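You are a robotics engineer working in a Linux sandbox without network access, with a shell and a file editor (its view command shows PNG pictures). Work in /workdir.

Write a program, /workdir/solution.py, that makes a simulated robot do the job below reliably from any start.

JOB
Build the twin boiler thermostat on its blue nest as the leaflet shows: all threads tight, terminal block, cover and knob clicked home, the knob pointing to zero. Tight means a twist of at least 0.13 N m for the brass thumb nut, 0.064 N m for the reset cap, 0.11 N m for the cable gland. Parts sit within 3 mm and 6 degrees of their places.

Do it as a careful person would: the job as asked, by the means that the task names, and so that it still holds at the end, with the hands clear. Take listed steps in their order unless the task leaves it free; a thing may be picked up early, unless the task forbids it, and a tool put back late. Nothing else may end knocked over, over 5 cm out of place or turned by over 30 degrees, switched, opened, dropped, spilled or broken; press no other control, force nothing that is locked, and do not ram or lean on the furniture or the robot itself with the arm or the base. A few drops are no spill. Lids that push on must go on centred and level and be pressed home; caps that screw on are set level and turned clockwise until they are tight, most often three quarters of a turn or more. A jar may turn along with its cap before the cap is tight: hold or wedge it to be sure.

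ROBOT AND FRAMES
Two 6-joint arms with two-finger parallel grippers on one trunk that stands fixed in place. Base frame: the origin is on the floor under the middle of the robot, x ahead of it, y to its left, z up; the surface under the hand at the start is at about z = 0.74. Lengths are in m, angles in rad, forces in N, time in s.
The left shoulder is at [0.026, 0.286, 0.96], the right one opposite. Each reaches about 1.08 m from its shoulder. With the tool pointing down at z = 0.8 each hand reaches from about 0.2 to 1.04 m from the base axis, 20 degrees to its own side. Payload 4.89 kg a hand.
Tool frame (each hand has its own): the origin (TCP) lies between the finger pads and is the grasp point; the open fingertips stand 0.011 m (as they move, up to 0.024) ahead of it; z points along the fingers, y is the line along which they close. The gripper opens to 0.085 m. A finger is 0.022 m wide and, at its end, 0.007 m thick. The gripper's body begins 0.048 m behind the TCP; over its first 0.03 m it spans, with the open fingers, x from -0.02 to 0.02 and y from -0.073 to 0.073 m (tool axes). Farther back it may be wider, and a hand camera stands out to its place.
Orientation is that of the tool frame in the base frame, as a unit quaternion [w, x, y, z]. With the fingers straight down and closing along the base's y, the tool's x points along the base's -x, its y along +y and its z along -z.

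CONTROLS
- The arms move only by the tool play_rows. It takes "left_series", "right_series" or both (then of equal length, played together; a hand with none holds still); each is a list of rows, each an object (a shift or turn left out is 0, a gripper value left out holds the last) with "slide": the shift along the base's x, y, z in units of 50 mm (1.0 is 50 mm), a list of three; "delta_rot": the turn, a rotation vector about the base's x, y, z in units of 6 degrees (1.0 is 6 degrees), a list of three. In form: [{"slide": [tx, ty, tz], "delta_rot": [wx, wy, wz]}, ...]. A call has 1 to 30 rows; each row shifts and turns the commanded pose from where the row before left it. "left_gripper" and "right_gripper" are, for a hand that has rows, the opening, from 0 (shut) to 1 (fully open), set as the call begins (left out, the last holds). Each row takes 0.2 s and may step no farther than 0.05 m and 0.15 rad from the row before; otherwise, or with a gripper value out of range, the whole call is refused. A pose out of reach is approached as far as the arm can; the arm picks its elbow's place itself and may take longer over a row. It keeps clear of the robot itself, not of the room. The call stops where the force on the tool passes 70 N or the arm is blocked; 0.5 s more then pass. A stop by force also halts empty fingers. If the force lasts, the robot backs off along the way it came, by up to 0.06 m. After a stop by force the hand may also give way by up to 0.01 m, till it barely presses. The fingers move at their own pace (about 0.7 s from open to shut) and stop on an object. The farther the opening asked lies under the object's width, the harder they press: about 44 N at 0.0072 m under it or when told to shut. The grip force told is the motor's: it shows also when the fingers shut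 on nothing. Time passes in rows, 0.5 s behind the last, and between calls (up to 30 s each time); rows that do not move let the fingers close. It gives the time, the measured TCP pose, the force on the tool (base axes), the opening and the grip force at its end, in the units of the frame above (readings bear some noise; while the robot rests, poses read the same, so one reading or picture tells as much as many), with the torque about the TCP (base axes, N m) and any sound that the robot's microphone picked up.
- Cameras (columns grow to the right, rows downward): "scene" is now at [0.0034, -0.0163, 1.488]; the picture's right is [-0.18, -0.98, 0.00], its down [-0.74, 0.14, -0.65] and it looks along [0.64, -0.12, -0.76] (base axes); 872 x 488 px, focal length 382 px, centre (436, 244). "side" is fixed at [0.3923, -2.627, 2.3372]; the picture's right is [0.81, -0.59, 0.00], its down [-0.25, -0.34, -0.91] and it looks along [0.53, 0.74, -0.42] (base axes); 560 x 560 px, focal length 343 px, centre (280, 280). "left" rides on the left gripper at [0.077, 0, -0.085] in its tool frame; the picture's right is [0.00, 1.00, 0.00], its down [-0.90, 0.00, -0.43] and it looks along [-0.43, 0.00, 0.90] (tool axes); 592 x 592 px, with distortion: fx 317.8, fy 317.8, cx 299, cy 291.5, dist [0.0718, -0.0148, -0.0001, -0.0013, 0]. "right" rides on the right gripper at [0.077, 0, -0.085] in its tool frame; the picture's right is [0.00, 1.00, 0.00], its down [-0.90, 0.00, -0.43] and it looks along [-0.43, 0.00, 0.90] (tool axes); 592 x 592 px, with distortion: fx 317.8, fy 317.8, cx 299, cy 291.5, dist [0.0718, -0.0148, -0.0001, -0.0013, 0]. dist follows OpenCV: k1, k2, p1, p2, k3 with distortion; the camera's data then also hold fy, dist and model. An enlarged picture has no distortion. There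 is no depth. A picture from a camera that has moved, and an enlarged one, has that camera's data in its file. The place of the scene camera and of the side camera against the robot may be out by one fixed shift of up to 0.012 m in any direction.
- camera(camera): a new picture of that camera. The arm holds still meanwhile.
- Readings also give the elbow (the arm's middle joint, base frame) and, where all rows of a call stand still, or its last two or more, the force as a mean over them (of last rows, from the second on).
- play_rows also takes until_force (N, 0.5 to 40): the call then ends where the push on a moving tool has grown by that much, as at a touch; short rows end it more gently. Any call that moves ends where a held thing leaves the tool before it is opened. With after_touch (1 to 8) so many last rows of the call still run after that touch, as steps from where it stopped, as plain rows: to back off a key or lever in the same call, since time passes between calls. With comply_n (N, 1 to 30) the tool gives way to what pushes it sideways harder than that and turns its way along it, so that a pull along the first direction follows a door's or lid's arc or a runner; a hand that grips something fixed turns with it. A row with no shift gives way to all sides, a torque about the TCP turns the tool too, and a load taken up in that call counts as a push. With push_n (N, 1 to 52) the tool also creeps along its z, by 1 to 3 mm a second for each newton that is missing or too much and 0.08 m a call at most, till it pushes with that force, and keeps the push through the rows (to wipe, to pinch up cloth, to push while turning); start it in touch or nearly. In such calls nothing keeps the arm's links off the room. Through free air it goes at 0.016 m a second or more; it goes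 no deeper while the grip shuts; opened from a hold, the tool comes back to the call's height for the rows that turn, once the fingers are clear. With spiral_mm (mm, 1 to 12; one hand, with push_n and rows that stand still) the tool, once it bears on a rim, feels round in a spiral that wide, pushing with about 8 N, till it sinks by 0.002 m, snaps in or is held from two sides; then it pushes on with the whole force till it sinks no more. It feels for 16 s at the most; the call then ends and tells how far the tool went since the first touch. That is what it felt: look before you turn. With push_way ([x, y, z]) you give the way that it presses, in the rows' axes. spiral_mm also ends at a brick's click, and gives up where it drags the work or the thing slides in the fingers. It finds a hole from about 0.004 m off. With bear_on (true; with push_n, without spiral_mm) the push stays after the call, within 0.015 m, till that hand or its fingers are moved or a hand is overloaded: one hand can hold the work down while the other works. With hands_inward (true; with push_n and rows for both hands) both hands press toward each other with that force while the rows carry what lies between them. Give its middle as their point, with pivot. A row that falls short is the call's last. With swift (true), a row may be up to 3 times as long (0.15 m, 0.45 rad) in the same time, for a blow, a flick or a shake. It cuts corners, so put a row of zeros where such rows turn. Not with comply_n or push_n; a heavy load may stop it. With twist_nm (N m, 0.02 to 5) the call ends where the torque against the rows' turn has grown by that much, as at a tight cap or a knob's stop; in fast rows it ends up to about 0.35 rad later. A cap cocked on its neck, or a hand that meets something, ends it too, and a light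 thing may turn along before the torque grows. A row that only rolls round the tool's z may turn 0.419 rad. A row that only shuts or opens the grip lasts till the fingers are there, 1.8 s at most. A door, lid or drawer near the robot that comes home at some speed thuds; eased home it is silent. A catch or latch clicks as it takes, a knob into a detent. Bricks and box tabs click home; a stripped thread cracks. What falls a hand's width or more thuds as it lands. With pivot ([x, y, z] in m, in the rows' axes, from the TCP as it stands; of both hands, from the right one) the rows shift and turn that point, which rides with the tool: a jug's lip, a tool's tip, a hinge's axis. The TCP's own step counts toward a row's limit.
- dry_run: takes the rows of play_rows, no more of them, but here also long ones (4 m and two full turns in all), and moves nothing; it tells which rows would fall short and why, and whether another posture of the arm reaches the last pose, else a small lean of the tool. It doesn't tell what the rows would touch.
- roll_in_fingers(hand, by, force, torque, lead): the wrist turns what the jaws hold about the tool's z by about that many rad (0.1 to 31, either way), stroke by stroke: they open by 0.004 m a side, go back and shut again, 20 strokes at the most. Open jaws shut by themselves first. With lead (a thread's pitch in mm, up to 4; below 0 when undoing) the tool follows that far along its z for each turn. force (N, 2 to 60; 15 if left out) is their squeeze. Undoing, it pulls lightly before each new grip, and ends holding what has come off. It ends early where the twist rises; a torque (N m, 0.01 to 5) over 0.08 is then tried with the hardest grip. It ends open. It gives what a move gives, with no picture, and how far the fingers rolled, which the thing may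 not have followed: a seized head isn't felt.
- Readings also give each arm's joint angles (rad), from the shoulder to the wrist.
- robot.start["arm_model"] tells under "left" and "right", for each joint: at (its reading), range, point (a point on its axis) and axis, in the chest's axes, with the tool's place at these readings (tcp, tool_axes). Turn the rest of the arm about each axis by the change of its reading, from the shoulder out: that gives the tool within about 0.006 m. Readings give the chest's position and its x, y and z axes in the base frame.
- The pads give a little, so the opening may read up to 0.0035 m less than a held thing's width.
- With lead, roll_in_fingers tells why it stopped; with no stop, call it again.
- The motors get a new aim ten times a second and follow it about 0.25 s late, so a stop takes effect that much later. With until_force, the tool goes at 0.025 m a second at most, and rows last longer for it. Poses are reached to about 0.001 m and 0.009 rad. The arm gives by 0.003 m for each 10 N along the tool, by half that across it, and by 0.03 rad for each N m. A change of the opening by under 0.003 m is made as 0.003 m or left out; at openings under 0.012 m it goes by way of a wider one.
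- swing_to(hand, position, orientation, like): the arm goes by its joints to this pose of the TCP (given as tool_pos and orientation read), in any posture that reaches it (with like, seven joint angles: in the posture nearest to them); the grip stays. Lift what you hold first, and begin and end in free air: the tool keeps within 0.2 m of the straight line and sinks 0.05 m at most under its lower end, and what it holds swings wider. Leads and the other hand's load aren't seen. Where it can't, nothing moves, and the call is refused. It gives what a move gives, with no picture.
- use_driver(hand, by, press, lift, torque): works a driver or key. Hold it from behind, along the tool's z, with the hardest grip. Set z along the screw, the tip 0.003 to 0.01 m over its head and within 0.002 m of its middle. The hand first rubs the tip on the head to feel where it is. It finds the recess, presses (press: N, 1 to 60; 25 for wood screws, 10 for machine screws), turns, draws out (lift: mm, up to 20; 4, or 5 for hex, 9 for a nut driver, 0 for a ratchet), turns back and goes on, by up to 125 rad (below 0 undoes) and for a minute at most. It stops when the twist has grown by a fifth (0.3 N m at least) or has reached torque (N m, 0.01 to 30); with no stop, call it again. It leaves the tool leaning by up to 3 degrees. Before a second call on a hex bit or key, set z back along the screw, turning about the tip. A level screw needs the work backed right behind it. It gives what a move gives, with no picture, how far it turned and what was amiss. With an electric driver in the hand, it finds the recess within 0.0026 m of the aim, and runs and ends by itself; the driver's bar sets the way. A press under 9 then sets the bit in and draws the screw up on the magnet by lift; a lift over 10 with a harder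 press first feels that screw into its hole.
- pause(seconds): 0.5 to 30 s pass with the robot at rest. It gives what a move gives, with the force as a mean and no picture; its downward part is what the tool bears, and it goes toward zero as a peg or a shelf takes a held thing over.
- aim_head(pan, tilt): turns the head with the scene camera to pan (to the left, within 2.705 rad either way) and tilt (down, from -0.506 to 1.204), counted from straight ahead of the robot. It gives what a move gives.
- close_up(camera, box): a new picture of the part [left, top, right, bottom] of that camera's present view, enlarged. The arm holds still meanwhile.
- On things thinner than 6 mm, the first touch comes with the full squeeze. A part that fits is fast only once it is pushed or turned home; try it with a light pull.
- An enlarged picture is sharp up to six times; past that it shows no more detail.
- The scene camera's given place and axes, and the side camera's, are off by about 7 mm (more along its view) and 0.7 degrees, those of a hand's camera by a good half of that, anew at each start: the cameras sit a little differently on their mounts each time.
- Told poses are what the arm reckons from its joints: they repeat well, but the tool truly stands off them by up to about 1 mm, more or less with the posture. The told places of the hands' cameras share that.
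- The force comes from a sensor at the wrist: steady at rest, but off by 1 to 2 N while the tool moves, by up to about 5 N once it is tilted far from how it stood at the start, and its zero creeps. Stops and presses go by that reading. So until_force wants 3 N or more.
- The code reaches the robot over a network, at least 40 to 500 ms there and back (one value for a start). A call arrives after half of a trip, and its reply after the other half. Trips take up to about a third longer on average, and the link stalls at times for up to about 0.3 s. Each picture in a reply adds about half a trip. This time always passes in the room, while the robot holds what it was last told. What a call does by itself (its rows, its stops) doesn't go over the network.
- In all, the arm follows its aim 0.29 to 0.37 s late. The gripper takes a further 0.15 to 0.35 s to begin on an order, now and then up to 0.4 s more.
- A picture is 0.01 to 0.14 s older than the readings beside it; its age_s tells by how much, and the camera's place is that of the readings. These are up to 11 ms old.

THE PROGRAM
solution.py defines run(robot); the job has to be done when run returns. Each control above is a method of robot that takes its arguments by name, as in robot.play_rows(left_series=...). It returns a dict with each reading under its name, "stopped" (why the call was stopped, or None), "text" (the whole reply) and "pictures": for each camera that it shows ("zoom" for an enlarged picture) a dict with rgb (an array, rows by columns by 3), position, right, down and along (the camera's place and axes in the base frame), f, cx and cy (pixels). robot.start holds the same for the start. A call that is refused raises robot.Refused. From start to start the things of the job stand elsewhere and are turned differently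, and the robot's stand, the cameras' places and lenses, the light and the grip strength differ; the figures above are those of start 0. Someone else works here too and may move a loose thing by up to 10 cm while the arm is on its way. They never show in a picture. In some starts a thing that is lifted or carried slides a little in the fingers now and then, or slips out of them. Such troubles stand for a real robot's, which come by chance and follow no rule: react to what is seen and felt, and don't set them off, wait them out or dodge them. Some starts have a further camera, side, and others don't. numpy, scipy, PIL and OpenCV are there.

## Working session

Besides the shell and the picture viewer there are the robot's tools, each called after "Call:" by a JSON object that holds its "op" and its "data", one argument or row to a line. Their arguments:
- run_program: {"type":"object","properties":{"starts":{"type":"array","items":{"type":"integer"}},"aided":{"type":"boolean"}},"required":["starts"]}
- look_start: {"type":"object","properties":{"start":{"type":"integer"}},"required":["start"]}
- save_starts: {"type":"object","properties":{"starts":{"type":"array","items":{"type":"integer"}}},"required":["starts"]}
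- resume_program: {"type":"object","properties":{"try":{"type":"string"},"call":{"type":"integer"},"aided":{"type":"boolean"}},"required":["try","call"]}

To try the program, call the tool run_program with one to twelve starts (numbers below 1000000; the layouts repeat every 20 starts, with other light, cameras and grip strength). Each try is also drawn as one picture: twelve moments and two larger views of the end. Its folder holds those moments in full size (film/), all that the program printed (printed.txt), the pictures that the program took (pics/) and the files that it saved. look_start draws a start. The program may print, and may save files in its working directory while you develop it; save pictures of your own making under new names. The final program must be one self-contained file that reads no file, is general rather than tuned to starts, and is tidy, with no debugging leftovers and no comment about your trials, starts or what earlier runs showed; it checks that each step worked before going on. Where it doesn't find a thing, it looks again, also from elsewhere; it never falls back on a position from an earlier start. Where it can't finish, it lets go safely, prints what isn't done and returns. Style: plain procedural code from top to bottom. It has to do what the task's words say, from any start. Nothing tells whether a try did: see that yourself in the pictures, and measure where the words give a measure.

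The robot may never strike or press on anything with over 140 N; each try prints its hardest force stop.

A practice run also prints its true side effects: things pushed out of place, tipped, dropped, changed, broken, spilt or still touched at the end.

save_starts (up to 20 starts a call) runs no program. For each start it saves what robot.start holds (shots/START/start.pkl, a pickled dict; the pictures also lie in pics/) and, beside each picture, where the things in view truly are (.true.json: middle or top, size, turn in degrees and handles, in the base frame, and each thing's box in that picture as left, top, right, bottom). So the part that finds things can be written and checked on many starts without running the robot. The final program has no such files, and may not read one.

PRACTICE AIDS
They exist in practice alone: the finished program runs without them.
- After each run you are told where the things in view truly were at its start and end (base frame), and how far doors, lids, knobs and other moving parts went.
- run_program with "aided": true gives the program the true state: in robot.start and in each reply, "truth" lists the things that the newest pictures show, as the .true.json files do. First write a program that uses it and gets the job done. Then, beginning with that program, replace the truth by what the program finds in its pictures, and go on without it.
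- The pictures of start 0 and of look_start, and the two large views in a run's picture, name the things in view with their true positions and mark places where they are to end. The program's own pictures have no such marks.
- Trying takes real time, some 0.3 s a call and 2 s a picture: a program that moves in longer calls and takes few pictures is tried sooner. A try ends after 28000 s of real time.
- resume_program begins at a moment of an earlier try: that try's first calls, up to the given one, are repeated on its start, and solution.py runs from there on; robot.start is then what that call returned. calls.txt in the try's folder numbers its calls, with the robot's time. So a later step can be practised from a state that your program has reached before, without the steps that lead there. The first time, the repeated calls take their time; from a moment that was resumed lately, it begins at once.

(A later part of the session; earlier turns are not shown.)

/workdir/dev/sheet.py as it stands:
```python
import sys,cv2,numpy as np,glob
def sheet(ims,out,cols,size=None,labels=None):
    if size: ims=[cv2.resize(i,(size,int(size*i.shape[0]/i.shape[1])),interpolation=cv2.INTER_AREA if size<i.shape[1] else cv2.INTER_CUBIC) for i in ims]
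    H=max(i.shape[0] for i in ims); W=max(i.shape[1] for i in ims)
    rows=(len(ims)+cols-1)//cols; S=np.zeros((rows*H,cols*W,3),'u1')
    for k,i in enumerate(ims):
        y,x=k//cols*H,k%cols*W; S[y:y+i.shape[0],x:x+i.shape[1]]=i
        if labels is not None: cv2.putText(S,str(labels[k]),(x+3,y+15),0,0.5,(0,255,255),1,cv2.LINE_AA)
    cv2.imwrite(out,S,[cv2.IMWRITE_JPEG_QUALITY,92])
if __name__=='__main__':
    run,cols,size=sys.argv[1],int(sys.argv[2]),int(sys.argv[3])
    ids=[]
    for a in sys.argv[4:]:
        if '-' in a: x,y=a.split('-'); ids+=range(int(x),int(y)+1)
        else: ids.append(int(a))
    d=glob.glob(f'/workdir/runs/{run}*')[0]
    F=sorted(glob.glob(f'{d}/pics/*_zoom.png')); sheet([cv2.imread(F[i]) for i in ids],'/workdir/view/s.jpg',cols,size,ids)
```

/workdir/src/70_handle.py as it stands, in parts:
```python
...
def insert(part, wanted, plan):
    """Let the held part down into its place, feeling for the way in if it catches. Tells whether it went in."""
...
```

```bash
cd /workdir; cat dev/ov.py; ls runs/024_start86/ov | awk -F_ '$1>=420 && $1<=480' | tr '\n' ' '; sed -n '/^    #441 /,/^    #478 /p' runs/024_start86/log.txt | grep -vE "pic e|^       \|" | cut -c1-190 | grep -v "group v1 d.* s0.[5-9]" | head -70
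```

```text
import sys,glob,cv2,os
sys.path.insert(0,'/workdir/dev')
from sheet import sheet
d=glob.glob(f'/workdir/runs/{sys.argv[1]}*')[0] if not os.path.isdir('/workdir/runs/'+sys.argv[1]) else '/workdir/runs/'+sys.argv[1]
a,b=int(sys.argv[2]),int(sys.argv[3]); pat=sys.argv[4] if len(sys.argv)>4 else ''
F=[f for f in sorted(glob.glob(d+'/ov/*.jpg')) if a<=int(os.path.basename(f)[:4])<=b and pat in os.path.basename(f)]
F=list({os.path.basename(f)[:4]:f for f in F}.values())
n=len(F); sheet([cv2.imread(f) for f in F],'/workdir/view/s.jpg',4 if n<=12 else 5 if n<=20 else 6 if n<=30 else 8,420 if n<=12 else 360 if n<=20 else 300 if n<=30 else 240)
0421_0371_group.jpg 0421_0372_group.jpg 0421_0373_group.jpg 0421_0374_group.jpg 0421_0375_trace.jpg 0422_0376_group.jpg 0428_0377_terminal.jpg 0430_0378_bridge.jpg 0430_0379_bridge.jpg 0433_0380_bridge.jpg 0433_0381_bridge.jpg 0436_0382_bridge.jpg 0447_0383_search.jpg 0447_0384_search.jpg 0449_0385_bridge.jpg 0449_0386_bridge.jpg 0449_0387_bridge.jpg 0452_0388_bridge.jpg 0452_0389_bridge.jpg 0455_0390_bridge.jpg 0458_0391_group.jpg 0458_0392_group.jpg 0458_0393_group.jpg 0458_0394_group.jpg 0458_0395_trace.jpg 0461_0396_group.jpg 0461_0397_group.jpg 0461_0398_group.jpg 0461_0399_group.jpg 0461_0400_trace.jpg 0466_0401_bridge.jpg 0466_0402_bridge.jpg 0466_0403_bridge.jpg 0468_0404_bridge.jpg 0468_0405_bridge.jpg 0468_0406_bridge.jpg 0471_0407_bridge.jpg 0471_0408_bridge.jpg 0474_0409_bridge.jpg 0477_0410_group.jpg 0477_0411_group.jpg 0477_0412_group.jpg 0477_0413_group.jpg 0477_0414_trace.jpg 0478_0415_group.jpg     #441 694.3 play_rows {'right_series': 7} -> [-10.35 -52.67 250.58] F[-0.2  1.3 -0.2] Tz-0.010 gap36.8 g0 e[-0.22 -0.15 -0.1 ][0.16 0.   0.08] 
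    [441 t694 r956] LOOK FOR bridge [ -9. -52. 173.] up[ 0. -0.  1.] tumbled
    #442 698.6 play_rows {'right_series': 16, 'right_gripper': 1.0} -> [  51.32 -207.19  209.61] F[-0.4  2.3  0. ] Tz-0.210 gap85.3 g0 e[ 0.39 -0.48  0.41][0.15 0.01 0.25] 
    #444 702.6 play_rows {'right_series': 14, 'right_gripper': 1.0} -> [-160.86 -109.94  214.69] F[-2.   1.   0.9] Tz0.100 gap85.3 g0 e[-0.09  0.23 -0.75][ 0.14 -0.07 -0.04] 
    #446 708.5 play_rows {'right_series': 25, 'right_gripper': 1.0} -> [143.03   6.66 215.17] F[ 1.5  2.2 -0.3] Tz0.230 gap85.3 g0 e[ 0.27 -0.74 -1.06][ 0.06  0.09 -0.09] 
      search bridge 2s e0.64 c0.86 [ 14. -54.  24.] up[-0.04  0.2   0.98]
      search bridge anyhow 8s e0.64 c0.85 [ 14. -54.  24.] up[-0.04  0.2   0.98]
    [447 t708 r977] -> [ 14. -54.  24.] up[-0.04  0.2   0.98]
CHECKPOINT call 447 t 708.50
  [447 t708 r989] bridge [ 14. -54.  24.] up[-0.04  0.2   0.98] right w54 z15.0 18>7 way1.0 to [ 130. -130.   18.] up[0. 0. 1.] 12s
    #448 732.5 play_rows {'right_series': 12, 'right_gripper': 0.702} -> [ 11.42 -79.39 102.21] F[-0.3  0.9  0.6] Tz-0.040 gap60.3 g0 e[ 0.89 -0.2  -0.56][0.14 0.06 0.12] 
      fit bridge v1 d[-0.15 -0.7  -0.02] r[ 0.04  0.73 -0.01] s0.75
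      fit bridge v1 d[-0.14 -0.74 -0.03] r[0.1  0.77 0.03] s0.72
      fit bridge v1 d[0.25 0.04 0.23] r[-0.11 -0.38 -1.35] s0.07
    #450 733.8 play_rows {'right_series': 1} -> [ 12.79 -75.82  87.05] F[-0.5  1.1  0.1] Tz-0.040 gap60.3 g0 e[ 0.38 -0.05 -0.97][ 0.06 -0.19 -0.22] 
    #451 735.9 play_rows {'right_series': 7, 'until_force': 6.0} -> [ 13.98 -64.42  54.25] F[-0.2  1.9  1.1] Tz-0.070 gap60.3 g0 e[ 0.24 -0.3  -0.99][-0.17  0.04 -0.01] 
      fit bridge v1 d[-0.58 -0.22  0.6 ] r[-0.04 -0.56  0.02] s0.75
      fit bridge v2 d[ 0.19  0.12 -0.11] r[ 0.01  0.52 -0.06] s0.73
    #453 737.7 play_rows {'right_series': 4, 'until_force': 6.0} -> [ 13.83 -60.64  40.82] F[-0.3  1.2  1.5] Tz-0.040 gap60.3 g0 e[-0.46  0.02 -0.69][ 0.13 -0.08 -0.25] 
    #454 739.6 play_rows {'right_series': 1, 'right_gripper': 0.0} -> [ 13.73 -61.04  40.92] F[-2.3  1.3  4.7] Tz-0.140 gap54.0 g38 e[-0.86  0.12 -0.59][ 0.26  0.02 -0.23] 
      fit bridge in hand v1 d[ 0.42 -0.08  0.  ] r[-0.06 -0.21 -0.2 ] s0.75 at [-0.59 -0.39 17.42]
    #456 742.0 play_rows {'right_series': 7} -> [ 13.91 -60.54 108.94] F[-0.5  1.8 -5.1] Tz-0.100 gap54.0 g38 e[-0.46 -0.78 -2.29][-0.3  0.3 -0.2] 
    #457 744.4 play_rows {'right_series': 8} -> [ 127.14 -131.41  112.35] F[-0.4  1.8 -1.1] Tz-0.040 gap54.0 g38 e[-0.21  0.   -0.68][0.14 0.01 0.07] 
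      in hand bridge True scores [] pads[ 0.35 -0.08  0.24] r[ 0.48  4.6  -0.73] n1370 gap54.0
    #459 746.5 play_rows {'right_series': 3} -> [ 127.4  -132.4    58.42] F[-1.   1.7 -0.1] Tz-0.010 gap54.0 g37 e[-0.18 -0.19 -1.1 ][ 0.22 -0.03  0.08] 
    #460 747.9 play_rows {'right_series': 3, 'until_force': 6.0} -> [ 127.1  -132.6    43.92] F[-0.9  1.3 -0.6] Tz-0.010 gap54.0 g37 e[-0.35 -0.09 -1.01][ 0.3  -0.08  0.08] 
      in hand bridge True scores [] pads[-0. -0. -0.] r[-0.  0.  0.] n1376 gap54.0
    #462 749.2 play_rows {'right_series': 1} -> [ 127.35 -132.56   44.34] F[-0.8  1.2 -0.5] Tz-0.010 gap54.0 g38 e[-0.47 -0.23 -0.49][-0.13 -0.16  0.05] 
    #463 750.7 play_rows {'right_series': 5, 'until_force': 4} -> [ 127.15 -132.56   35.94] F[-0.5  1.8  2.7] Tz-0.130 gap54.0 g37 e[-0.6  -0.17  6.63][-0.11 -0.06  0.03]! {'stopped': 'stopp
      insert bridge True h[0.12] off[-0.19  0.07] calls1
    #464 752.0 play_rows {'right_series': 1, 'right_gripper': 0.702} -> [ 127.25 -132.56   35.94] F[0.4 1.3 1. ] Tz-0.040 gap60.1 g0 e[ 0.  -0.1  0. ][0. 0. 0.] 
    #465 754.1 play_rows {'right_series': 7} -> [ 118.25 -142.76  104.74] F[-0.5  1.6  0.5] Tz-0.040 gap60.1 g0 e[ 0.   -0.22  0.15][0. 0. 0.] 
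      fit bridge v1 d[0.28 0.04 0.01] r[ 0.   -0.   -0.15] s0.74
      fit bridge v1 d[0.27 0.04 0.01] r[ 0.   -0.   -0.15] s0.72
      fit bridge v1 d[-0.51  0.32 -0.1 ] r[-0.35 -0.22 -1.59] s0.03
      stayed bridge True d[0.28 0.04 0.01] r[ 0.   -0.   -0.15] []
CHECKPOINT call 466 t 754.10
  [466 t754 r1035] bridge [ 130. -130.   19.] up[-0. -0.  1.] right w31 z2.8 0>0 way1.0 to SEAT 1s
    #467 758.5 play_rows {'right_series': 13, 'right_gripper': 0.438} -> [ 129.36 -129.62  101.51] F[-0.6  1.7  0.7] Tz0.010 gap36.8 g0 e[0.12 0.38 0.48][-0.22 -0.13  0.21] 
      fit bridge v1 d[0.89 0.24 0.  ] r[ 0.02 -0.02  0.05] s0.78
      fit bridge v1 d[0.88 0.23 0.  ] r[ 0.03 -0.02  0.05] s0.75
      fit bridge v1 d[-1.33  1.3   0.06] r[-0.95 -1.08  0.33] s0.42
    #469 759.9 play_rows {'right_series': 2} -> [ 130.06 -128.76   75.44] F[-0.2  1.7  0.6] Tz0.000 gap36.8 g0 e[ 0.2   0.05 -0.27][ 0.07 -0.07 -0.24] 
    #470 762.0 play_rows {'right_series': 7, 'until_force': 6.0} -> [ 130.06 -128.36   41.54] F[-0.2  1.   0.5] Tz0.010 gap36.8 g0 e[ 0.67 -0.28  0.08][-0.15  0.03 -0.19] 
      fit bridge v1 d[-0.14 -0.08  0.  ] r[ 0.02 -0.02  0.09] s0.77
      fit bridge v2 d[0.07 0.04 0.  ] r[ 0.05 -0.04 -0.08] s0.77
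    #472 763.8 play_rows {'right_series': 4, 'until_force': 6.0} -> [ 129.98 -128.4    26.64] F[-0.3  1.1  0.4] Tz0.000 gap36.8 g0 e[ 1.18 -0.49  0.53][-0.39  0.16 -0.15] 
    #473 765.1 play_rows {'right_series': 1, 'right_gripper': 0.0} -> [ 129.98 -128.7    26.64] F[-0.5  0.6  0.1] Tz0.000 gap30.8 g38 e[ 0.88 -0.49  0.53][ 0.12  0.12 -0.15] 
      fit bridge in hand v1 d[ 0.17 -0.65  0.03] r[-0.03 -0.31 -0.27] s0.75 at [ 0.19 -0.39  8.17]
    #475 767.6 play_rows {'right_series': 7} -> [ 130.29 -129.39   96.53] F[-0.3  0.9 -0.8] Tz-0.010 gap30.8 g38 e[ 0.48 -0.79  0.13][ 0.08  0.23 -0.15] 
    #476 770.7 play_rows {'right_series': 7} -> [-12.34 -49.24 182.63] F[-0.2  1.4 -1.3] Tz-0.010 gap30.8 g38 e[ 1.57 -0.86 -0.3 ][ 0.2  -0.02 -0.3 ] 
      in hand bridge True scores [] pads[ 0.  0. -0.] r[ 0. -0. -0.] n1099 gap30.8
      group v1 d[-0.11 -0.53  0.01] r[ 0.    0.   -0.01] s0.19
    [478 t771 r1053] PUT FAILED bridge held
    [478 t771 r1053] SET ASIDE bridge gap30.8
    #479 772.9 play_rows {'right_series': 1, 'right_gripper': 0.0} -> [-12.68 -49.53 182.54] F[ 0.   1.4 -1.1] Tz-0.010 gap30.8 g38 e[ 1.47 -0.76 -0.3 ][ 0.2  -0.02 -0.3 ] 
    #480 776.6 play_rows {'right_series': 7} -> [ 129.96 -130.78  102.15] F[-0.2  1.9 -1.1] Tz-0.010 gap30.8 g38 e[ 0.81 -1.13  0.17][0.   0.07 0.1 ] 
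      in hand bridge True scores [] pads[ 0.  0. -0.] r[ 0. -0. -0.] n1099 gap30.8
    #482 778.3 play_rows {'right_series': 3} -> [ 130.1  -129.65   49.68] F[-0.6  1.4 -0.2] Tz0.000 gap30.8 g38 e[ 1.26 -1.63  0.18][-0.07 -0.2   0.03] 
    #483 779.8 play_rows {'right_series': 4, 'until_force': 6.0} -> [ 128.7  -129.65   34.68] F[-0.5  1.9 -0.2] Tz0.020 gap30.8 g38 e[ 1.7  -0.73  0.2 ][-0.21 -0.   -0.03] 
      in hand bridge True scores [] pads[ 0.  0. -0.] r[ 0. -0. -0.] n1099 gap30.8
    #485 781.2 play_rows {'right_series': 1} -> [ 130.   -130.29   34.54] F[-0.7  2.3 -0.9] Tz0.020 gap30.8 g38 e[ 1.51 -1.14  0.07][-0.35  0.2  -0.1 ] 
    #486 782.7 play_rows {'right_series': 5, 'until_force': 4} -> [ 130.   -130.59   26.74] F[0.2 1.7 0.5] Tz0.000 gap30.8 g38 e[ 1.02 -1.54  7.14][ 0.05 -0.   -0.17]! {'stopped': 'stopped i
      insert bridge True h[0.07] off[-0.4  -0.22] calls1
    #487 784.4 play_rows {'right_series': 1, 'right_gripper': 0.438} -> [ 130.   -130.59   26.74] F[-0.5  2.1  0.9] Tz0.010 gap37.2 g0 e[0. 0. 0.][0. 0. 0.] 
    #488 786.5 play_rows {'right_series': 7} -> [ 130.1  -130.79   97.24] F[-0.1  2.2 -0.4] Tz0.000 gap37.2 g0 e[-0.3   0.42  0.5 ][0. 0. 0.] 
      fit bridge v1 d[-0.51 -0.11  0.  ] r[ 0.02 -0.02 -0.18] s0.78
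      fit bridge v1 d[-0.52 -0.12 -0.  ] r[ 0.03 -0.02 -0.18] s0.75
      fit bridge v1 d[-2.17  0.06 -0.25] r[ 0.18 -0.4   3.02] s0.17
      stayed bridge True d[-0.51 -0.11  0.  ] r[ 0.02 -0.02 -0.18] []
```

```bash
cd /workdir; python3 - <<'E'
import sys,cv2,glob
sys.path.insert(0,'dev')
from sheet import sheet
d='runs/024_start86/'
F=[d+'ov/'+f for f in '0422_0376_group.jpg 0447_0383_search.jpg 0449_0385_bridge.jpg 0452_0389_bridge.jpg 0455_0390_bridge.jpg 0478_0415_group.jpg'.split()]
sheet([cv2.imread(f) for f in F],'view/s.jpg',3,420)
E
cat dev/vw.py; ls runs/024_start86/vw | grep -E "^04(47|78)"
```

```text
exec(open('/workdir/dev/env.py').read())
def model_of(n): return KINDS[n].model if n in KINDS else FIXTURES[n][0] if n in FIXTURES else {'leaflet':LEAFLET,'panel':BACK_PANEL,'room':LEAFLET_ROOM}[n]
def loadvw(f):
    d=pickle.load(open(f,'rb')); MOUNT_ERROR.update(d['mount']); CREAM.update(d['cream']); set_nest(d['nest']); cell.table=d['nest'][2,3]
    def dec(x,gap=0):
        if isinstance(x,dict) and x.get('view'):
            v=SimpleNamespace(**x); v.rgb=cv2.imdecode(x['png'],1)[...,::-1].copy(); v.cache={}; v.whole=None; v.blockers=dec(x['blockers'],x['gap'])
            if np.allclose(v.told,CAMERA_MOUNT): v.told=CAMERA_MOUNT
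            return v
        if isinstance(x,tuple) and x[0]=='model': return gripper_shape(round(gap),6) if x[1]=='gripper' else model_of(x[1])
        if isinstance(x,list): return [dec(y,gap) for y in x]
        return x
    out=SimpleNamespace(**{k:dec(v) for k,v in d.items()}); out.name=f.split('_')[-1][:-4]; out.n=int(os.path.basename(f)[:4]); out.f=f
    return out
def files(run,name='*'): return sorted(glob.glob(f'/workdir/runs/{run}*/vw/*_{name}.pkl'))
0447_0382_stock.pkl
0478_0415_group.pkl
```

View /workdir/view/s.jpg

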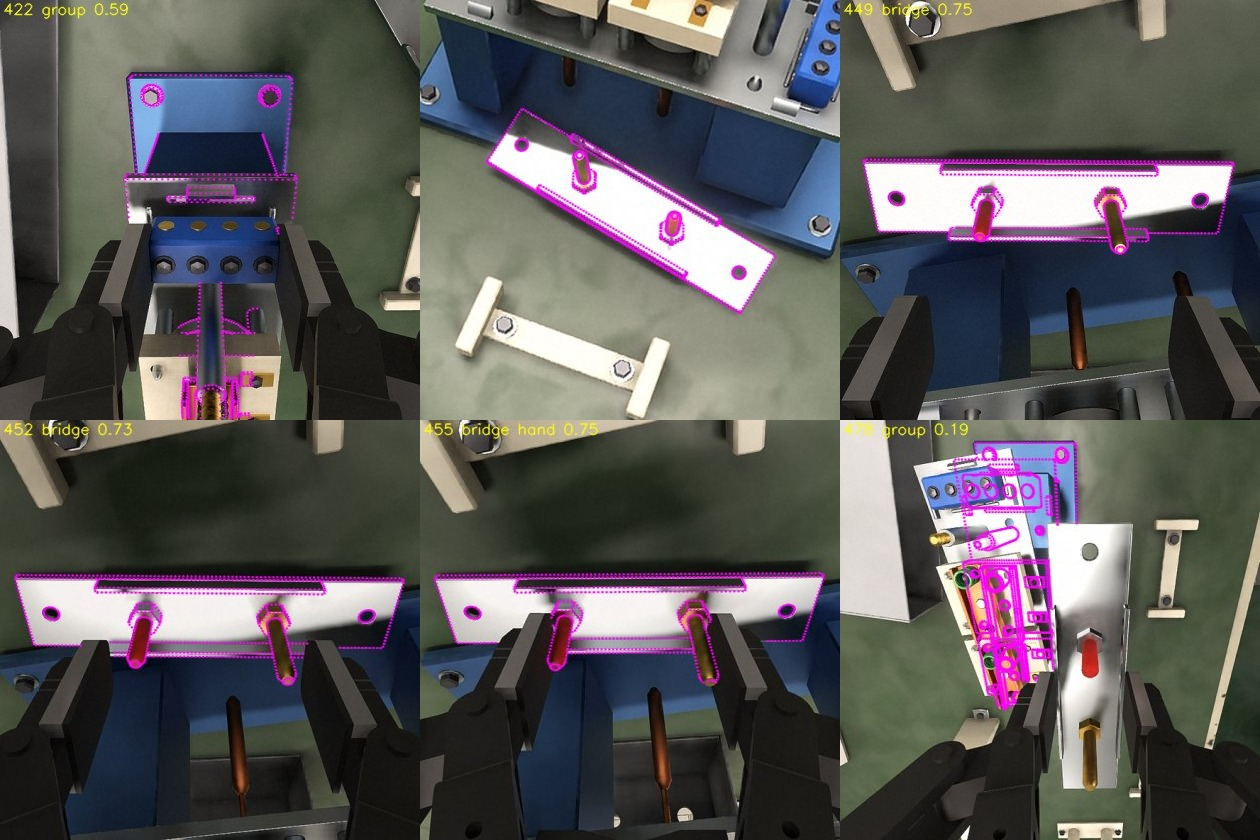

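```bash
cd /workdir; export OMP_NUM_THREADS=1 OPENBLAS_NUM_THREADS=1; cat src/60_plan.py; cat src/55_bench.py
```

```text
# ---------------------------------------------------------------- choosing grasps and places to put things down

FIELD_LOW, FIELD_STEP, FIELD_SIZE = np.array([-76.0, 0.0, -170.0]), np.array([1.0, 0.5, 1.0]), np.array([194, 184, 208])
ROOMY = 10.0


def padded_boxes(gap, closed):
    """The gripper's boxes, with a safety margin around all but the fingers."""
    boxes = gripper_boxes(gap, closed)
    boxes[2:] += [-2, 2, -2, 2, -2, 2]
    return boxes


@lru_cache(maxsize=3)
def gripper_field(gap, closed):
    """Distances, in tenths of a millimetre, from all that the gripper sweeps as it comes in along its z and closes."""
    grid = [low + step * np.arange(size) for low, step, size in zip(FIELD_LOW, FIELD_STEP, FIELD_SIZE)]
    field = np.full(FIELD_SIZE, 10 * ROOMY, np.int8)
    for x0, x1, y0, y1, _, z1 in padded_boxes(gap, closed):
        x, y, z = (np.clip(10 * np.maximum(low - values, values - high), -50, 10 * ROOMY).astype(np.int8)
                   for values, low, high in zip(grid, (x0, y0, -1000), (x1, y1, z1)))
        np.minimum(field, np.maximum(np.maximum(x[:, None, None], y[:, None]), z), out=field)
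    return field


def room_for_gripper(tools, gap, closed, points):
    """For each tool pose, how far (mm) the gripper stays from these points on its way in."""
    field, room = gripper_field(gap, closed), np.full(len(tools), ROOMY)
    if not len(points):
        return room
    scale, points = (1 / (MM * FIELD_STEP)), np.column_stack([points, np.ones(len(points))]).T.astype(np.float32)
    for first in range(0, len(tools), 20):
        local = (np.linalg.inv(tools[first:first + 20])[:, :3] * scale[:, None]).astype(np.float32) @ points
        np.abs(local[:, 1], out=local[:, 1])
        x, y, z = (np.clip(local[:, i] + np.float32(0.5 - FIELD_LOW[i] / FIELD_STEP[i]), 0, FIELD_SIZE[i] - 1).astype(np.int32)
                   for i in range(3))
        room[first:first + 20] = field.take((x * FIELD_SIZE[1] + y) * FIELD_SIZE[2] + z).min(axis=1) / 10
    return room


def room_over_table(tools, gap, closed):
    """For each tool pose, how far (mm) the gripper stays above the bench."""
    boxes, up = padded_boxes(gap, closed), tools[:, 2, None, :3]
    lowest = np.minimum(up[..., 0] * boxes[:, 0], up[..., 0] * boxes[:, 1]) - np.abs(up[..., 1]) * boxes[:, 3] + up[..., 2] * boxes[:, 5]
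    return (tools[:, 2, 3] - cell.table) / MM + lowest.min(axis=1)


def points_near(things, place, reach):
    """Surface points of these things within reach of a place, thinned out with the distance."""
    points = np.concatenate([np.zeros((0, 3))] + [apply(pose, model.cloud) for model, pose in things])
    distance = np.linalg.norm(points - place, axis=1)
    points, size = points[distance < reach], np.where(distance < 0.06, 1.5 * MM, 5 * MM)[distance < reach]
    points, size = points[np.argsort(-points[:, 2])], size[np.argsort(-points[:, 2])]
    cells = (points / size[:, None] + 2000).astype(np.int64) @ [1, 2 ** 14, 2 ** 28]
    return points[np.unique(cells, return_index=True)[1]]


def pinch_grasps(kind, spot):
    """Tool poses that take a part by one of its pinches, in the part's frame: (pose, cost, lean away from the part's z)."""
    found = []
    for tilt, roll, aim in product(np.radians([-7, 7, *range(-180, 180, 15)]), (0,) if kind.round else (0, np.pi), spot.aims):
        rot = turn([0, tilt, 0]) @ DOWN @ turn([0, 0, roll])
        middle = np.array([aim, 0, spot.patch[:, 2].mean()])
        local = (spot.patch - middle) @ rot
        square = abs(np.sin(2 * tilt)) < 0.01
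        depths = (3.5, 4.5, 5.5, 6.5, 8, 10, 13, 17, 22, 28) if square else (3.7, 4.5, 6.5, 9, 13, 18, 26)
        for side in (0,) if square or spot.width > 50 else (0, -6, 6):
            under = local[np.abs(local[:, 0] - side) < 10.1]
            for depth in (12, 20) if spot.width > 50 else depths:
                tip = under[:, 2].min() + depth
                pressed = under[under[:, 2] < tip - 0.4]
                if tip < under[:, 2].max() + 8:
                    pose = spot.place @ frame(rot, (middle + rot @ [side, 0, tip - fingertip(spot.width)]) * MM)
                    lever = np.linalg.norm(apply(spot.place, (middle + rot @ pressed.mean(axis=0)) * MM)[:2]) / MM
                    hold = 8 / min(depth, 20) + 5 / np.clip(np.linalg.norm(np.ptp(pressed, axis=0)), 1, 20)
                    lean = np.pi if spot.makeshift else angle(pose[:3, 2], -UP)
                    found.append((pose, hold + lever / 25 + abs(side) / 15 + 4 * spot.makeshift, lean))
    return found


def grasps_of(kind):
    """All grasps of a kind of part in which the gripper touches it with the pads alone."""
    if kind.grasps is None:
        rows = []
        for spot in kind.pinches:
            grasps = pinch_grasps(kind, spot)
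            room = room_for_gripper(np.array([g[0] for g in grasps]), spot.width + 6, spot.width + 3, kind.model.cloud)
            rows += [(*grasp, spot.width) for grasp, free in zip(grasps, room) if free >= 0.9]
        kind.grasps = SimpleNamespace(**dict(zip(('poses', 'costs', 'leans', 'widths'), map(np.array, zip(*rows)))))
    return kind.grasps


def levelled(kind, pose):
    """The same pose, with a round part rolled so that its y lies level, or along the nest's if it stands upright."""
    if not kind.round:
        return pose
    axis = pose[:3, 2]
    y = unit(np.cross(UP, axis)) if abs(axis[2]) < 0.99 else unit(np.cross(axis, cell.nest[:3, 0]))
    return frame(np.column_stack([np.cross(y, axis), y, axis]), pose[:3, 3])


def stop_at(pose, base=None, seat=False, drop=0.0, fall=np.eye(4), slack=0.0, play=6.0):
    """A place for a part. base: the fixture that it is to go into or onto there. drop, fall: how far it may sink, and how it
    tips over, when let go. slack: for the place where it lies now, how deep it may seem to reach into its neighbours.
    play: by how much (mm) the fingers open wider than the part there."""
    return SimpleNamespace(pose=pose, base=base, seat=seat, drop=drop, fall=fall, slack=slack, play=play, costs=None)


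def base_things(name):
    """A fixture and the parts that are built onto it."""
    built = [(part.kind.model, part.pose) for part in cell.parts if part.seated and name == 'nest']
    return [cell.fixtures[name], *built] if name else []


def on_nest(part, height=0.0):
    """Whether a loose part lies on the nest or close up to it, reaching higher than height."""
    points = apply(inverse(cell.nest) @ part.pose, part.kind.model.cloud)
    return np.any((np.abs(points[:, 0]) < 0.112) & (np.abs(points[:, 1]) < 0.046) & (points[:, 2] > height))


def base_of(part):
    """The name of the fixture that a loose part sits in or on, or None."""
    for name, place in part.kind.holders:
        if apart(part.kind, part.pose, cell.fixtures[name][1] @ place) < 8 * MM:
            return name
    return 'nest' if on_nest(part, ON_NEST[2, 3]) else None


def tools_at(kind, grasps, stop):
    """The tool's poses at a stop, for each grasp and each turn of the part."""
    return (levelled(kind, stop.pose) @ kind.turns)[None] @ grasps.poses[:, None]


def rate_stop(kind, grasps, stop, things, maps):
    """Note at a stop, for each hand, grasp and turn of the part, what it costs to be there."""
    poses = tools_at(kind, grasps, stop)
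    stop.costs = np.full((2, *poses.shape[:2]), np.inf, np.float32)
    points = points_near(things, apply(stop.pose, kind.model.middle), 0.19 + kind.model.radius)
    most_lean = np.pi if not stop.seat else 0.01 if kind.name in THREADS or kind.name in CLICKS else 0.27
    lift = frame(np.zeros((3, 3)), max(0.09, (kind.model.high[2] + 0.05) * bool(stop.base)) * UP) - frame(np.zeros((3, 3)))
    for width in np.unique(grasps.widths):
        wanted = (grasps.widths == width) & (grasps.leans <= most_lean)
        i, j = np.nonzero(wanted[:, None] & (poses[..., 2, 2] < -0.45))
        room = room_over_table(poses[i, j], width + stop.play, width + 3)
        i, j, room = i[room > 1], j[room > 1], room[room > 1]
        tools, costs = poses[i, j], []
        for hand in SIDE:
            joints, able, balls = posture(hand, tools)
            able &= posture(hand, tools + lift)[1] & posture(hand, tools @ at(z=-85))[1]
            able &= np.all(balls[..., 2] > maps[1][grid_index(balls)] + ARM_RADIUS + 0.01, axis=1)
            strain = 0.06 * joints[:, 5] ** 2 + 0.3 / np.maximum(joints[:, 2], 0.1) + 2 * np.maximum(joints[:, 2] - 2.3, 0)
            costs.append(np.where(able, strain + 3 * (1 + tools[:, 2, 2]) + 0.1 * (hand != cell.working), np.inf))
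        sight = tools[:, None, :3] @ np.linspace([0.008, 0, 0.005, 1], [0.055, 0, -0.065, 1], 8)[:, :, None]
        blind = np.any(sight[..., 2, 0] < maps[0][grid_index(sight[..., 0])], axis=1) & (stop.slack > 0)
        tried = np.isfinite(costs).any(axis=0)
        room[tried] = np.minimum(room[tried], room_for_gripper(tools[tried], width + stop.play, width + 3, points))
        stop.costs[:, i, j] = np.array(costs) + 3 * blind + np.where(room >= stop.play / 5 - 0.2, 1.5 / np.clip(room, 0.3, 7), np.inf)
    stop.costs += 8 * stop.seat * grasps.leans[:, None] + (0.5 + 4 * angle(stop.fall[:3, 2], UP) + stop.drop / MM) * (not stop.base)


def part_passes(model, pose, way, things, margin, length=0.12):
    """Whether a part can go from this pose along way without coming nearer to these things than margin.
    A margin below zero counts from how deep it seems to reach into them already."""
    points = points_near(things, apply(pose, model.middle) + length / 2 * way, model.radius + length / 2 + 0.01)
    moved = np.concatenate([points - way * k for k in np.arange(0.003, length, 0.006)])
    if margin < 0:
        margin = min(margin, clearance(model, apply(inverse(pose), points), MM).min(initial=0) + margin / 2)
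    return clearance(model, apply(inverse(pose), moved), max(margin, 0) + MM).min(initial=1) > margin


def way_out(kind, stop, tool_pose, width, others):
    """A direction in which the gripper can take the part away from a stop (or, turned about, bring it there), or None."""
    back, points = -tool_pose[:3, 2], points_near(others, tool_pose[:3, 3], 0.25)
    flat = unit(back * [1, 1, 0])
    around = [thing for thing in others if not any(thing[1] is pose for _, pose in base_things(stop.base))]
    for way in [UP] + ([back, unit(flat + 0.3 * UP)] if stop.slack and back[2] < 0.98 else []):
        swept = np.array([shifted(tool_pose, way * k) for k in np.arange(0.004, 0.12, 0.006)])
        if room_for_gripper(swept, width + stop.play, width + 3, points).min() > stop.play / 6 - 0.5 \
                and part_passes(kind.model, stop.pose, way, around, -stop.slack if stop.slack else 1.5 * MM):
            return way
    return None


def free_spots(things):
    """Places on the bench that lie far from everything, in the order of their room; then two that both hands reach."""
    x, y = np.meshgrid(np.arange(-0.46, 0.461, 0.01), np.arange(-0.13, 0.221, 0.01))
    places = apply(cell.nest, np.column_stack([x.ravel(), y.ravel(), 0 * x.ravel()]))
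    heights = skylines(things, 0)[0]
    room = cv2.distanceTransform(np.uint8(heights < cell.table + MM), cv2.DIST_L2, 5)[grid_index(places)] * GRID
    room, spots = np.minimum(room, y.ravel() - BENCH_FRONT) - 0.05 * np.abs(x.ravel()), []
    farther = np.max([np.linalg.norm((places - arm_base(hand))[:, :2], axis=1) for hand in SIDE], axis=0)
    for count, merit in ((6, room.copy()), (2, room - np.maximum(farther - 0.82, 0))):
        for _ in range(count):
            spots.append(places[merit.argmax()])
            merit[np.linalg.norm(places - spots[-1], axis=1) < 0.13] = -1
    return spots


def on_bench(model, rot, spot):
    """The pose of a model that is turned by rot and touches the bench with its middle over spot."""
    return frame(rot, spot - (rot @ model.middle) * [1, 1, 0] - (model.corners @ rot[2]).min() * UP)


def bench_stops(kind, things, spots, side, up=None, drop=0.0):
    """Stops at these spots at which a part lies with this side up, or from which it tips onto that side if up is given."""
    stops, up = [], side if up is None else up
    for spot in spots:
        points = points_near(things, spot, kind.model.radius + 0.03)
        for yaw in [0] if kind.round and abs(up[2]) == 1 else np.arange(0, 2 * np.pi, np.pi / 4):
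            rot = cell.nest[:3, :3] @ turn(UP * yaw) @ aligning(side, UP)
            rest, pose = on_bench(kind.model, rot, spot), on_bench(kind.model, rot @ aligning(up, side), spot)
            pivot = kind.model.corners[(kind.model.corners @ up).argmin()]
            pose = shifted(pose, (apply(rest, pivot) - apply(pose, pivot)) * [1, 1, 0])
            if not len(points) or clearance(kind.model, apply(inverse(rest), points), 0.012).min() > 0.01:
                stops.append(stop_at(shifted(pose, drop * UP), drop=drop, fall=rest @ inverse(pose)))
    return stops


def holder_stops(kind, things):
    """Stops at the kind's empty holders."""
    stops = [stop_at(shifted(cell.fixtures[name][1] @ place, 2.5 * MM * UP), name, drop=2.5 * MM) for name, place in kind.holders]
    return [stop for stop in stops if overlap(kind.model, stop.pose, [t for t in things if t is not cell.fixtures[stop.base]]) < 0.5 * MM]


def upward(kind, direction):
    """A direction in a part's frame, turned about a round part's z to lie toward its x."""
    return np.array([np.hypot(*direction[:2]), 0, direction[2]]) if kind.round else direction


def nearest_side(kind, pose):
    """Of the directions that can point up when a part lies on the bench, the one that is nearest to up in this pose."""
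    return upward(kind, kind.sides[(kind.sides @ pose[2, :3]).argmax()])


def sides_for(kind, pose):
    """The sides that a part can be put down on: its stands, and the side that it lies nearest to."""
    nearest = nearest_side(kind, pose)
    return [*kind.stands, *[nearest] * int((kind.stands @ nearest).max() < 0.97)]


def resting_stops(kind, pose, things, spots):
    """Stops at the kind's empty holders and at these spots of the bench."""
    return holder_stops(kind, things) + [stop for side in sides_for(kind, pose) for stop in bench_stops(kind, things, spots, side)]


def tipping_stops(kind, pose, things, spots, side):
    """Stops from which a part, leaning toward how it lies now, tips onto this side when let go."""
    axis = np.cross(side, upward(kind, pose[2, :3]) + np.array([1e-3, 0, 0]))
    ups = np.array([turn(unit(axis) * tilt) @ side for tilt in np.arange(0, np.pi / 2, 0.02)])
    heights = ((kind.model.skin.mean(axis=0) - kind.model.corners) @ ups.T).max(axis=0)
    brink = np.argmax(np.append(np.diff(heights[3:]), -1) < 0) + 3
    return [stop for share, drop in ((0, 0), (0.4, 0), (0.75, 0), (0.75, 3 * MM))
            for stop in bench_stops(kind, things, spots[:3], side, ups[int(share * brink)], drop)]


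def cheapest_chain(kind, stops, goals):
    """The cheapest chain of moves from the first stop to one of the goals: [(from, to, hand, grasp)], and its cost."""
    best = np.array([stop.costs.min(axis=2) for stop in stops], np.float32).reshape(len(stops), -1)
    costs = np.tile(grasps_of(kind).costs, 2).astype(np.float32) + 4
    totals, chains, open_ones = np.where(np.arange(len(stops)) == 0, 0, np.inf), {0: []}, np.ones(len(stops), bool)
    while np.isfinite(totals[open_ones]).any():
        here = np.where(open_ones, totals, np.inf).argmin()
        if any(stops[here] is goal for goal in goals):
            return chains[here], totals[here]
        open_ones[here] = False
        moves = best + (best[here] + costs)
        for there in np.flatnonzero(totals[here] + moves.min(axis=1) < totals):
            totals[there] = totals[here] + moves[there].min()
            chains[there] = chains[here] + [(stops[here], stops[there], *divmod(moves[there].argmin(), len(costs) // 2))]
    return None, np.inf


def checked_move(kind, chain, things, maps):
    """The first move of a chain if every move's ways in and out are free; what is not free is struck off."""
    moves, grasps = [], grasps_of(kind)
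    for source, target, hand, grasp in chain:
        ends, width = [], grasps.widths[grasp]
        for stop in (source, target):
            tools = tools_at(kind, grasps, stop)
            pose = tools[grasp, stop.costs[hand, grasp].argmin()]
            way = way_out(kind, stop, pose, width, things)
            if way is None or clear_pose(list(SIDE)[hand], pose, -pose[:3, 2] if stop is source else UP, width + 6, 0.06, maps) is None:
                alike = (tools[..., :3, 2] @ pose[:3, 2] > 0.995) & (tools[..., :3, 0] @ pose[:3, 0] > 0.96)
                stop.costs[slice(None) if way is None else hand, alike] = np.inf
                return None
            ends.append((pose, way))
        (take, way), (leave, _) = ends
        moves.append(SimpleNamespace(hand=list(SIDE)[hand], width=width, gap=width + source.play, take=take, way=way,
                                     wanted=leave @ inverse(take) @ source.pose, target=target))
    return moves[0]


def plan_move(part, choices, things):
    """The next move that takes a part toward one of its goals, by way of other stops where need be; or None.
    choices gives lists of goals, the best first."""
    kind, grasps, maps, flight = part.kind, grasps_of(part.kind), skylines(things, 0.005), flight_maps()
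    source, between = stop_at(part.pose, base_of(part), slack=1.2 * MM * (1 + part.stuck), play=3.0 if part.stuck else 6.0), []
    rate_stop(kind, grasps, source, things, maps)
    for hand, pose in part.shunned:
        alike = np.abs(np.einsum('gtij,ij->gtj', tools_at(kind, grasps, source)[..., :3, :3], pose[:3, :3])).min(axis=2) > 0.93
        source.costs += 4 * alike * np.where(np.array(list(SIDE)) == hand, 1, 0.5)[:, None, None]
    for goals in choices if np.isfinite(source.costs).any() else ():
        for direct in (True, False) if goals else ():
            between = between or ([] if direct else resting_stops(kind, part.pose, things, free_spots(things)))
            stops = [source, *goals, *between]
            for stop in stops:
                if stop.costs is None:
                    rate_stop(kind, grasps, stop, things, maps)
            for _ in range(60):
                chain, cost = cheapest_chain(kind, stops, goals)
                if chain is None or direct and cost > 16:
                    break
                move = checked_move(kind, chain, things, flight)
                if move:
                    return move
    return None


def ways_to_seat(part, seat, things):
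    """Goals for a part: its seat; failing that, to be tipped onto a side that is no farther from upright, or to lie free."""
    yield [stop_at(seat, 'nest', True)]
    now = upward(part.kind, part.pose[2, :3])
    for side in sorted(sides_for(part.kind, part.pose), key=lambda up: -up[2]):
        if angle(side, now) > 0.15 and (side[2] > now[2] - 0.3 or part.stuck) or on_nest(part):
            yield tipping_stops(part.kind, part.pose, things, free_spots(things), side)


def ways_aside(part, place, things):
    """Goals for a part that is in the way: a holder; failing that, the bench away from place."""
    spots = [spot for spot in free_spots(things) if np.linalg.norm((spot - place)[:2]) > 0.14]
    yield [stop for stop in holder_stops(part.kind, things) if np.linalg.norm((stop.pose[:3, 3] - place)[:2]) > 0.14]
    for side in sides_for(part.kind, part.pose):
        yield bench_stops(part.kind, things, spots, side)
        yield tipping_stops(part.kind, part.pose, things, spots, side)


def pushing_tools(part):
    """Poses of the shut fingers, at a few heights, in which they would stand inside a part."""
    own = apply(part.pose, part.kind.model.cloud[::3])
    tools = np.array([frame(turn(UP * heading) @ turn([0, tilt, 0]) @ turn([lean, 0, 0]) @ DOWN, own.mean(axis=0))
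                      for heading in np.arange(0, 2 * np.pi, np.pi / 8)
                      for tilt, lean in np.radians([(0, 0), (-20, 0), (20, 0), (-40, 0), (40, 0), (-55, 0), (55, 0), (0, 20), (0, -20)])])
    tools[:, :2, 3] -= fingertip(0) * MM * tools[:, :2, 2]
    tools[:, 2, 3] -= room_over_table(tools, 0, 0) * MM
    heights = np.maximum(np.quantile(own[:, 2], [0.15, 0.45, 0.75]) - cell.table, 2 * MM)
    tools = np.concatenate([tools + (frame(pos=height * UP) - np.eye(4)) for height in np.unique(heights)])
    return tools[room_for_gripper(tools, 0, 0, own) < -1.5], own


def plan_push(part, things):
    """A stroke of the shut fingers that pushes a part out of a place where it can't be gripped; or None."""
    (tools, own), model, maps, plans = pushing_tools(part), part.kind.model, skylines(things, 0.005), []
    points = points_near(things, own.mean(axis=0), 0.3)
    tall = cKDTree(np.concatenate([points[points[:, 2] > own[:, 2].mean()], [own[0] + UP]]))
    for heading in np.arange(0, 2 * np.pi, np.pi / 8):
        way = turn(UP * heading)[:, 0]
        starts, step = tools.copy(), frame(pos=0.002 * way) - np.eye(4)
        for _ in range(int(model.radius / 0.002) + 30):
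            starts[room_for_gripper(starts, 0, 0, own) < 1] -= step
        for count in range(0, 25, 3):
            starts = starts[room_for_gripper(starts + count * step, 0, 0, points) >= 0.5]
            shift = 0.002 * count * way
            if not len(starts) or count and not part_passes(model, part.pose, way, things, -1.2 * MM, 0.002 * count + MM):
                break
            for hand in SIDE if count > 3 else ():
                _, able, balls = posture(hand, starts)
                able &= posture(hand, starts + count * step)[1] & posture(hand, (starts + count * step) @ at(z=-100))[1]
                able &= np.all(balls[..., 2] > maps[1][grid_index(balls)] + ARM_RADIUS + 0.02, axis=1)
                gain = min(tall.query(own.mean(axis=0) + shift)[0], 0.08) / 0.02 + (shift @ part.pushed) / 0.05 ** 2 + count / 50
                plans += [(gain - start[2, 2] - 20 * start[2, 3], hand, start, shift) for start in starts[able]]
    flight = flight_maps()
    for _, hand, start, shift in sorted(plans, key=lambda plan: -plan[0])[:300]:
        entry = clear_pose(hand, start, -start[:3, 2], 0, 0.03, flight)
        if entry is not None:
            return SimpleNamespace(hand=hand, entry=entry, start=start, shift=shift)
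    return None


def plan_for_held(part, things):
    """A move that puts the held part down, as it now sits between the fingers, in a holder or on the bench; or None."""
    grasps = SimpleNamespace(poses=inverse(part.in_hand)[None], widths=np.array([part.width]), leans=np.zeros(1))
    stops = resting_stops(part.kind, tool(part.hand) @ part.in_hand, things, free_spots(things))
    maps, hand = skylines(things, 0.005), list(SIDE).index(part.hand)
    for stop in stops:
        rate_stop(part.kind, grasps, stop, things, maps)
    stop = min(stops, key=lambda other: other.costs[hand].min(), default=None)
    if stop is None or np.isinf(stop.costs[hand].min()):
        return None
    return SimpleNamespace(wanted=tools_at(part.kind, grasps, stop)[0, stop.costs[hand, 0].argmin()] @ part.in_hand, target=stop)


# ---------------------------------------------------------------- the bench and the cameras' true places


def find_nest(view):
    """The nest's pose from one picture, or None."""
    x, y = np.meshgrid(np.arange(0.2, 1.2, 0.004), np.arange(-0.9, 0.9, 0.004))
    places, blue = np.stack([x, y, np.full_like(x, cell.table + 0.02)], axis=-1), colour_maps(view)[COLOURS.index('blue')] / np.float32(100)
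    uv, fits = pixels(view, apply(inverse(eye_pose(view)), places)), [(0.28, None)]
    density = lookup(blue, np.clip(uv / 2, -1, 1000)) * inside(view, uv)
    density = cv2.GaussianBlur(density, (0, 0), 8) - cv2.GaussianBlur(density, (0, 0), 24)
    for _ in range(4):
        seed = places.reshape(-1, 3)[density.argmax()] - 0.02 * UP
        density[np.linalg.norm(places - seed, axis=-1) < 0.15] = -1
        poses = [frame(turn(UP * yaw), seed) for yaw in np.radians(np.arange(-170, -10, 4))]
        pose, _ = fit_pose(NEST, best_shift(NEST, poses, [view], 0.05, 0.005), [view], 8 * MM, [0.01, 0.01, 0.0001, 0.001, 0.001, 0.05])
        free, score = fit_pose(NEST, pose, [view], 3 * MM, [0.01] * 3 + [0.02] * 3)
        uv = sampled_skin(view, NEST, free, [])[0]
        fits.append((score * lookup(blue, uv[None] / 2).mean() if len(uv) else 0, pose))
    return max(fits, key=lambda fit: fit[0])[1]


def set_nest(pose):
    cell.nest = pose
    cell.fixtures = {name: (model, pose @ place) for name, (model, place) in FIXTURES.items()}
    cell.walls = [(LEAFLET_ROOM, pose), (BACK_PANEL, pose)]


def fixture_edges(view, nest, reach, loosely):
    """The edges that a picture shows of the fixtures; loosely: after fitting them to this picture alone."""
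    shown = [(model, place) for model, place in FIXTURES.values() if share_in_view(view, model, nest @ place) > 0.3]
    if loosely and shown:
        things = [(model, nest @ place) for model, place in shown]
        pivot = frame(pos=np.mean([pose[:3, 3] for _, pose in things], axis=0))
        motion, score = fit_group(things, pivot, [view], reach, [0.01] * 3 + [0.02] * 3)
        nest, reach, shown = motion @ nest, 0.7 * MM, shown * int(score > 0.35)
    matches = [(match_edges(view, model, nest @ place, reach), place) for model, place in shown]
    return [SimpleNamespace(**vars(match), place=place) for match, place in matches if match]


def calibrate(hand, views):
    """Find where the hand's camera sits on its mount, from its pictures of the fixtures, and put their places right.
    Gives the nest's pose, the errors of the wrist's joints, and how well the pictures bear that out."""
    spread = np.array([0.006] * 3 + [0.008] * 3 + [0.02, 0.02, 0.0005, 0.0005, 0.0005, 0.03] + [0.003] * 2)

    def locate(x, match):
        return inverse(bent(hand, match.view.tool, x[12:]) @ CAMERA_MOUNT @ twist(x[:6])) @ cell.nest @ twist(x[6:12]) @ match.place

    x, MOUNT_ERROR[hand] = np.zeros(14), np.eye(4)
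    for reach in (None, 6, 3, 1.4, 0.7):
        matches, loosely = [], reach is None or reach > 2
        for view in views:
            if reach:
                matches += fixture_edges(view, cell.nest @ twist(x[6:12]), reach * MM, loosely)
            elif share_in_view(view, NEST, cell.nest) > 0.6:
                matches += fixture_edges(view, best_shift(NEST, [cell.nest], [view], 0.03, 0.003), 6 * MM, True)
        if not matches:
            return cell.nest, x[12:], 0.0
        for width in (20, 8, 3, 1.5) if loosely else (reach / 2.2,):
            x = solve(matches, locate, x, spread, width * MM)
        MOUNT_ERROR[hand] = twist(x[:6])
        for view in views:
            view.told = bent(hand, view.tool, x[12:]) @ CAMERA_MOUNT
    return cell.nest @ twist(x[6:12]), x[12:], edge_score(matches, lambda match: locate(x, match))


def balance(hand, views):
    """Note how the holders' cream looks to this camera."""
    samples = []
    for view in views:
        for model, pose in cell.fixtures.values():
            uv, colours = sampled_skin(view, model, pose, [])
            columns, rows = np.round(uv[colours == 'cream']).astype(int).T
            samples.append(view.rgb[rows, columns].astype(float))
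        view.cache.pop('colours', None)
    samples = np.concatenate(samples)
    clear = samples[(samples.max(axis=1) < 250) & (samples.min(axis=1) > 90)]
    if len(clear) > 50:
        CREAM[hand] = np.median(clear / clear[:, 1:2], axis=0) * np.median(samples[:, 1])


def find_leaflet(views):
    """The pose of the leaflet's stand."""
    pose = cell.nest @ at(0, 245)
    for x, y, yaw in ((20, 8, 2.5), (4, 2, 0.5)):
        poses = [pose @ at(i * x, j * y, 0, np.radians(k * yaw)) for i in range(-10, 11) for j in range(-8, 9) for k in range(-8, 9)]
        pose = ranked(LEAFLET_FOOT, poses, views, y * MM, stride=2)[0]
    return ranked(LEAFLET, [pose @ at(x) for x in range(-48, 49, 3)], views, 5 * MM)[0]
```

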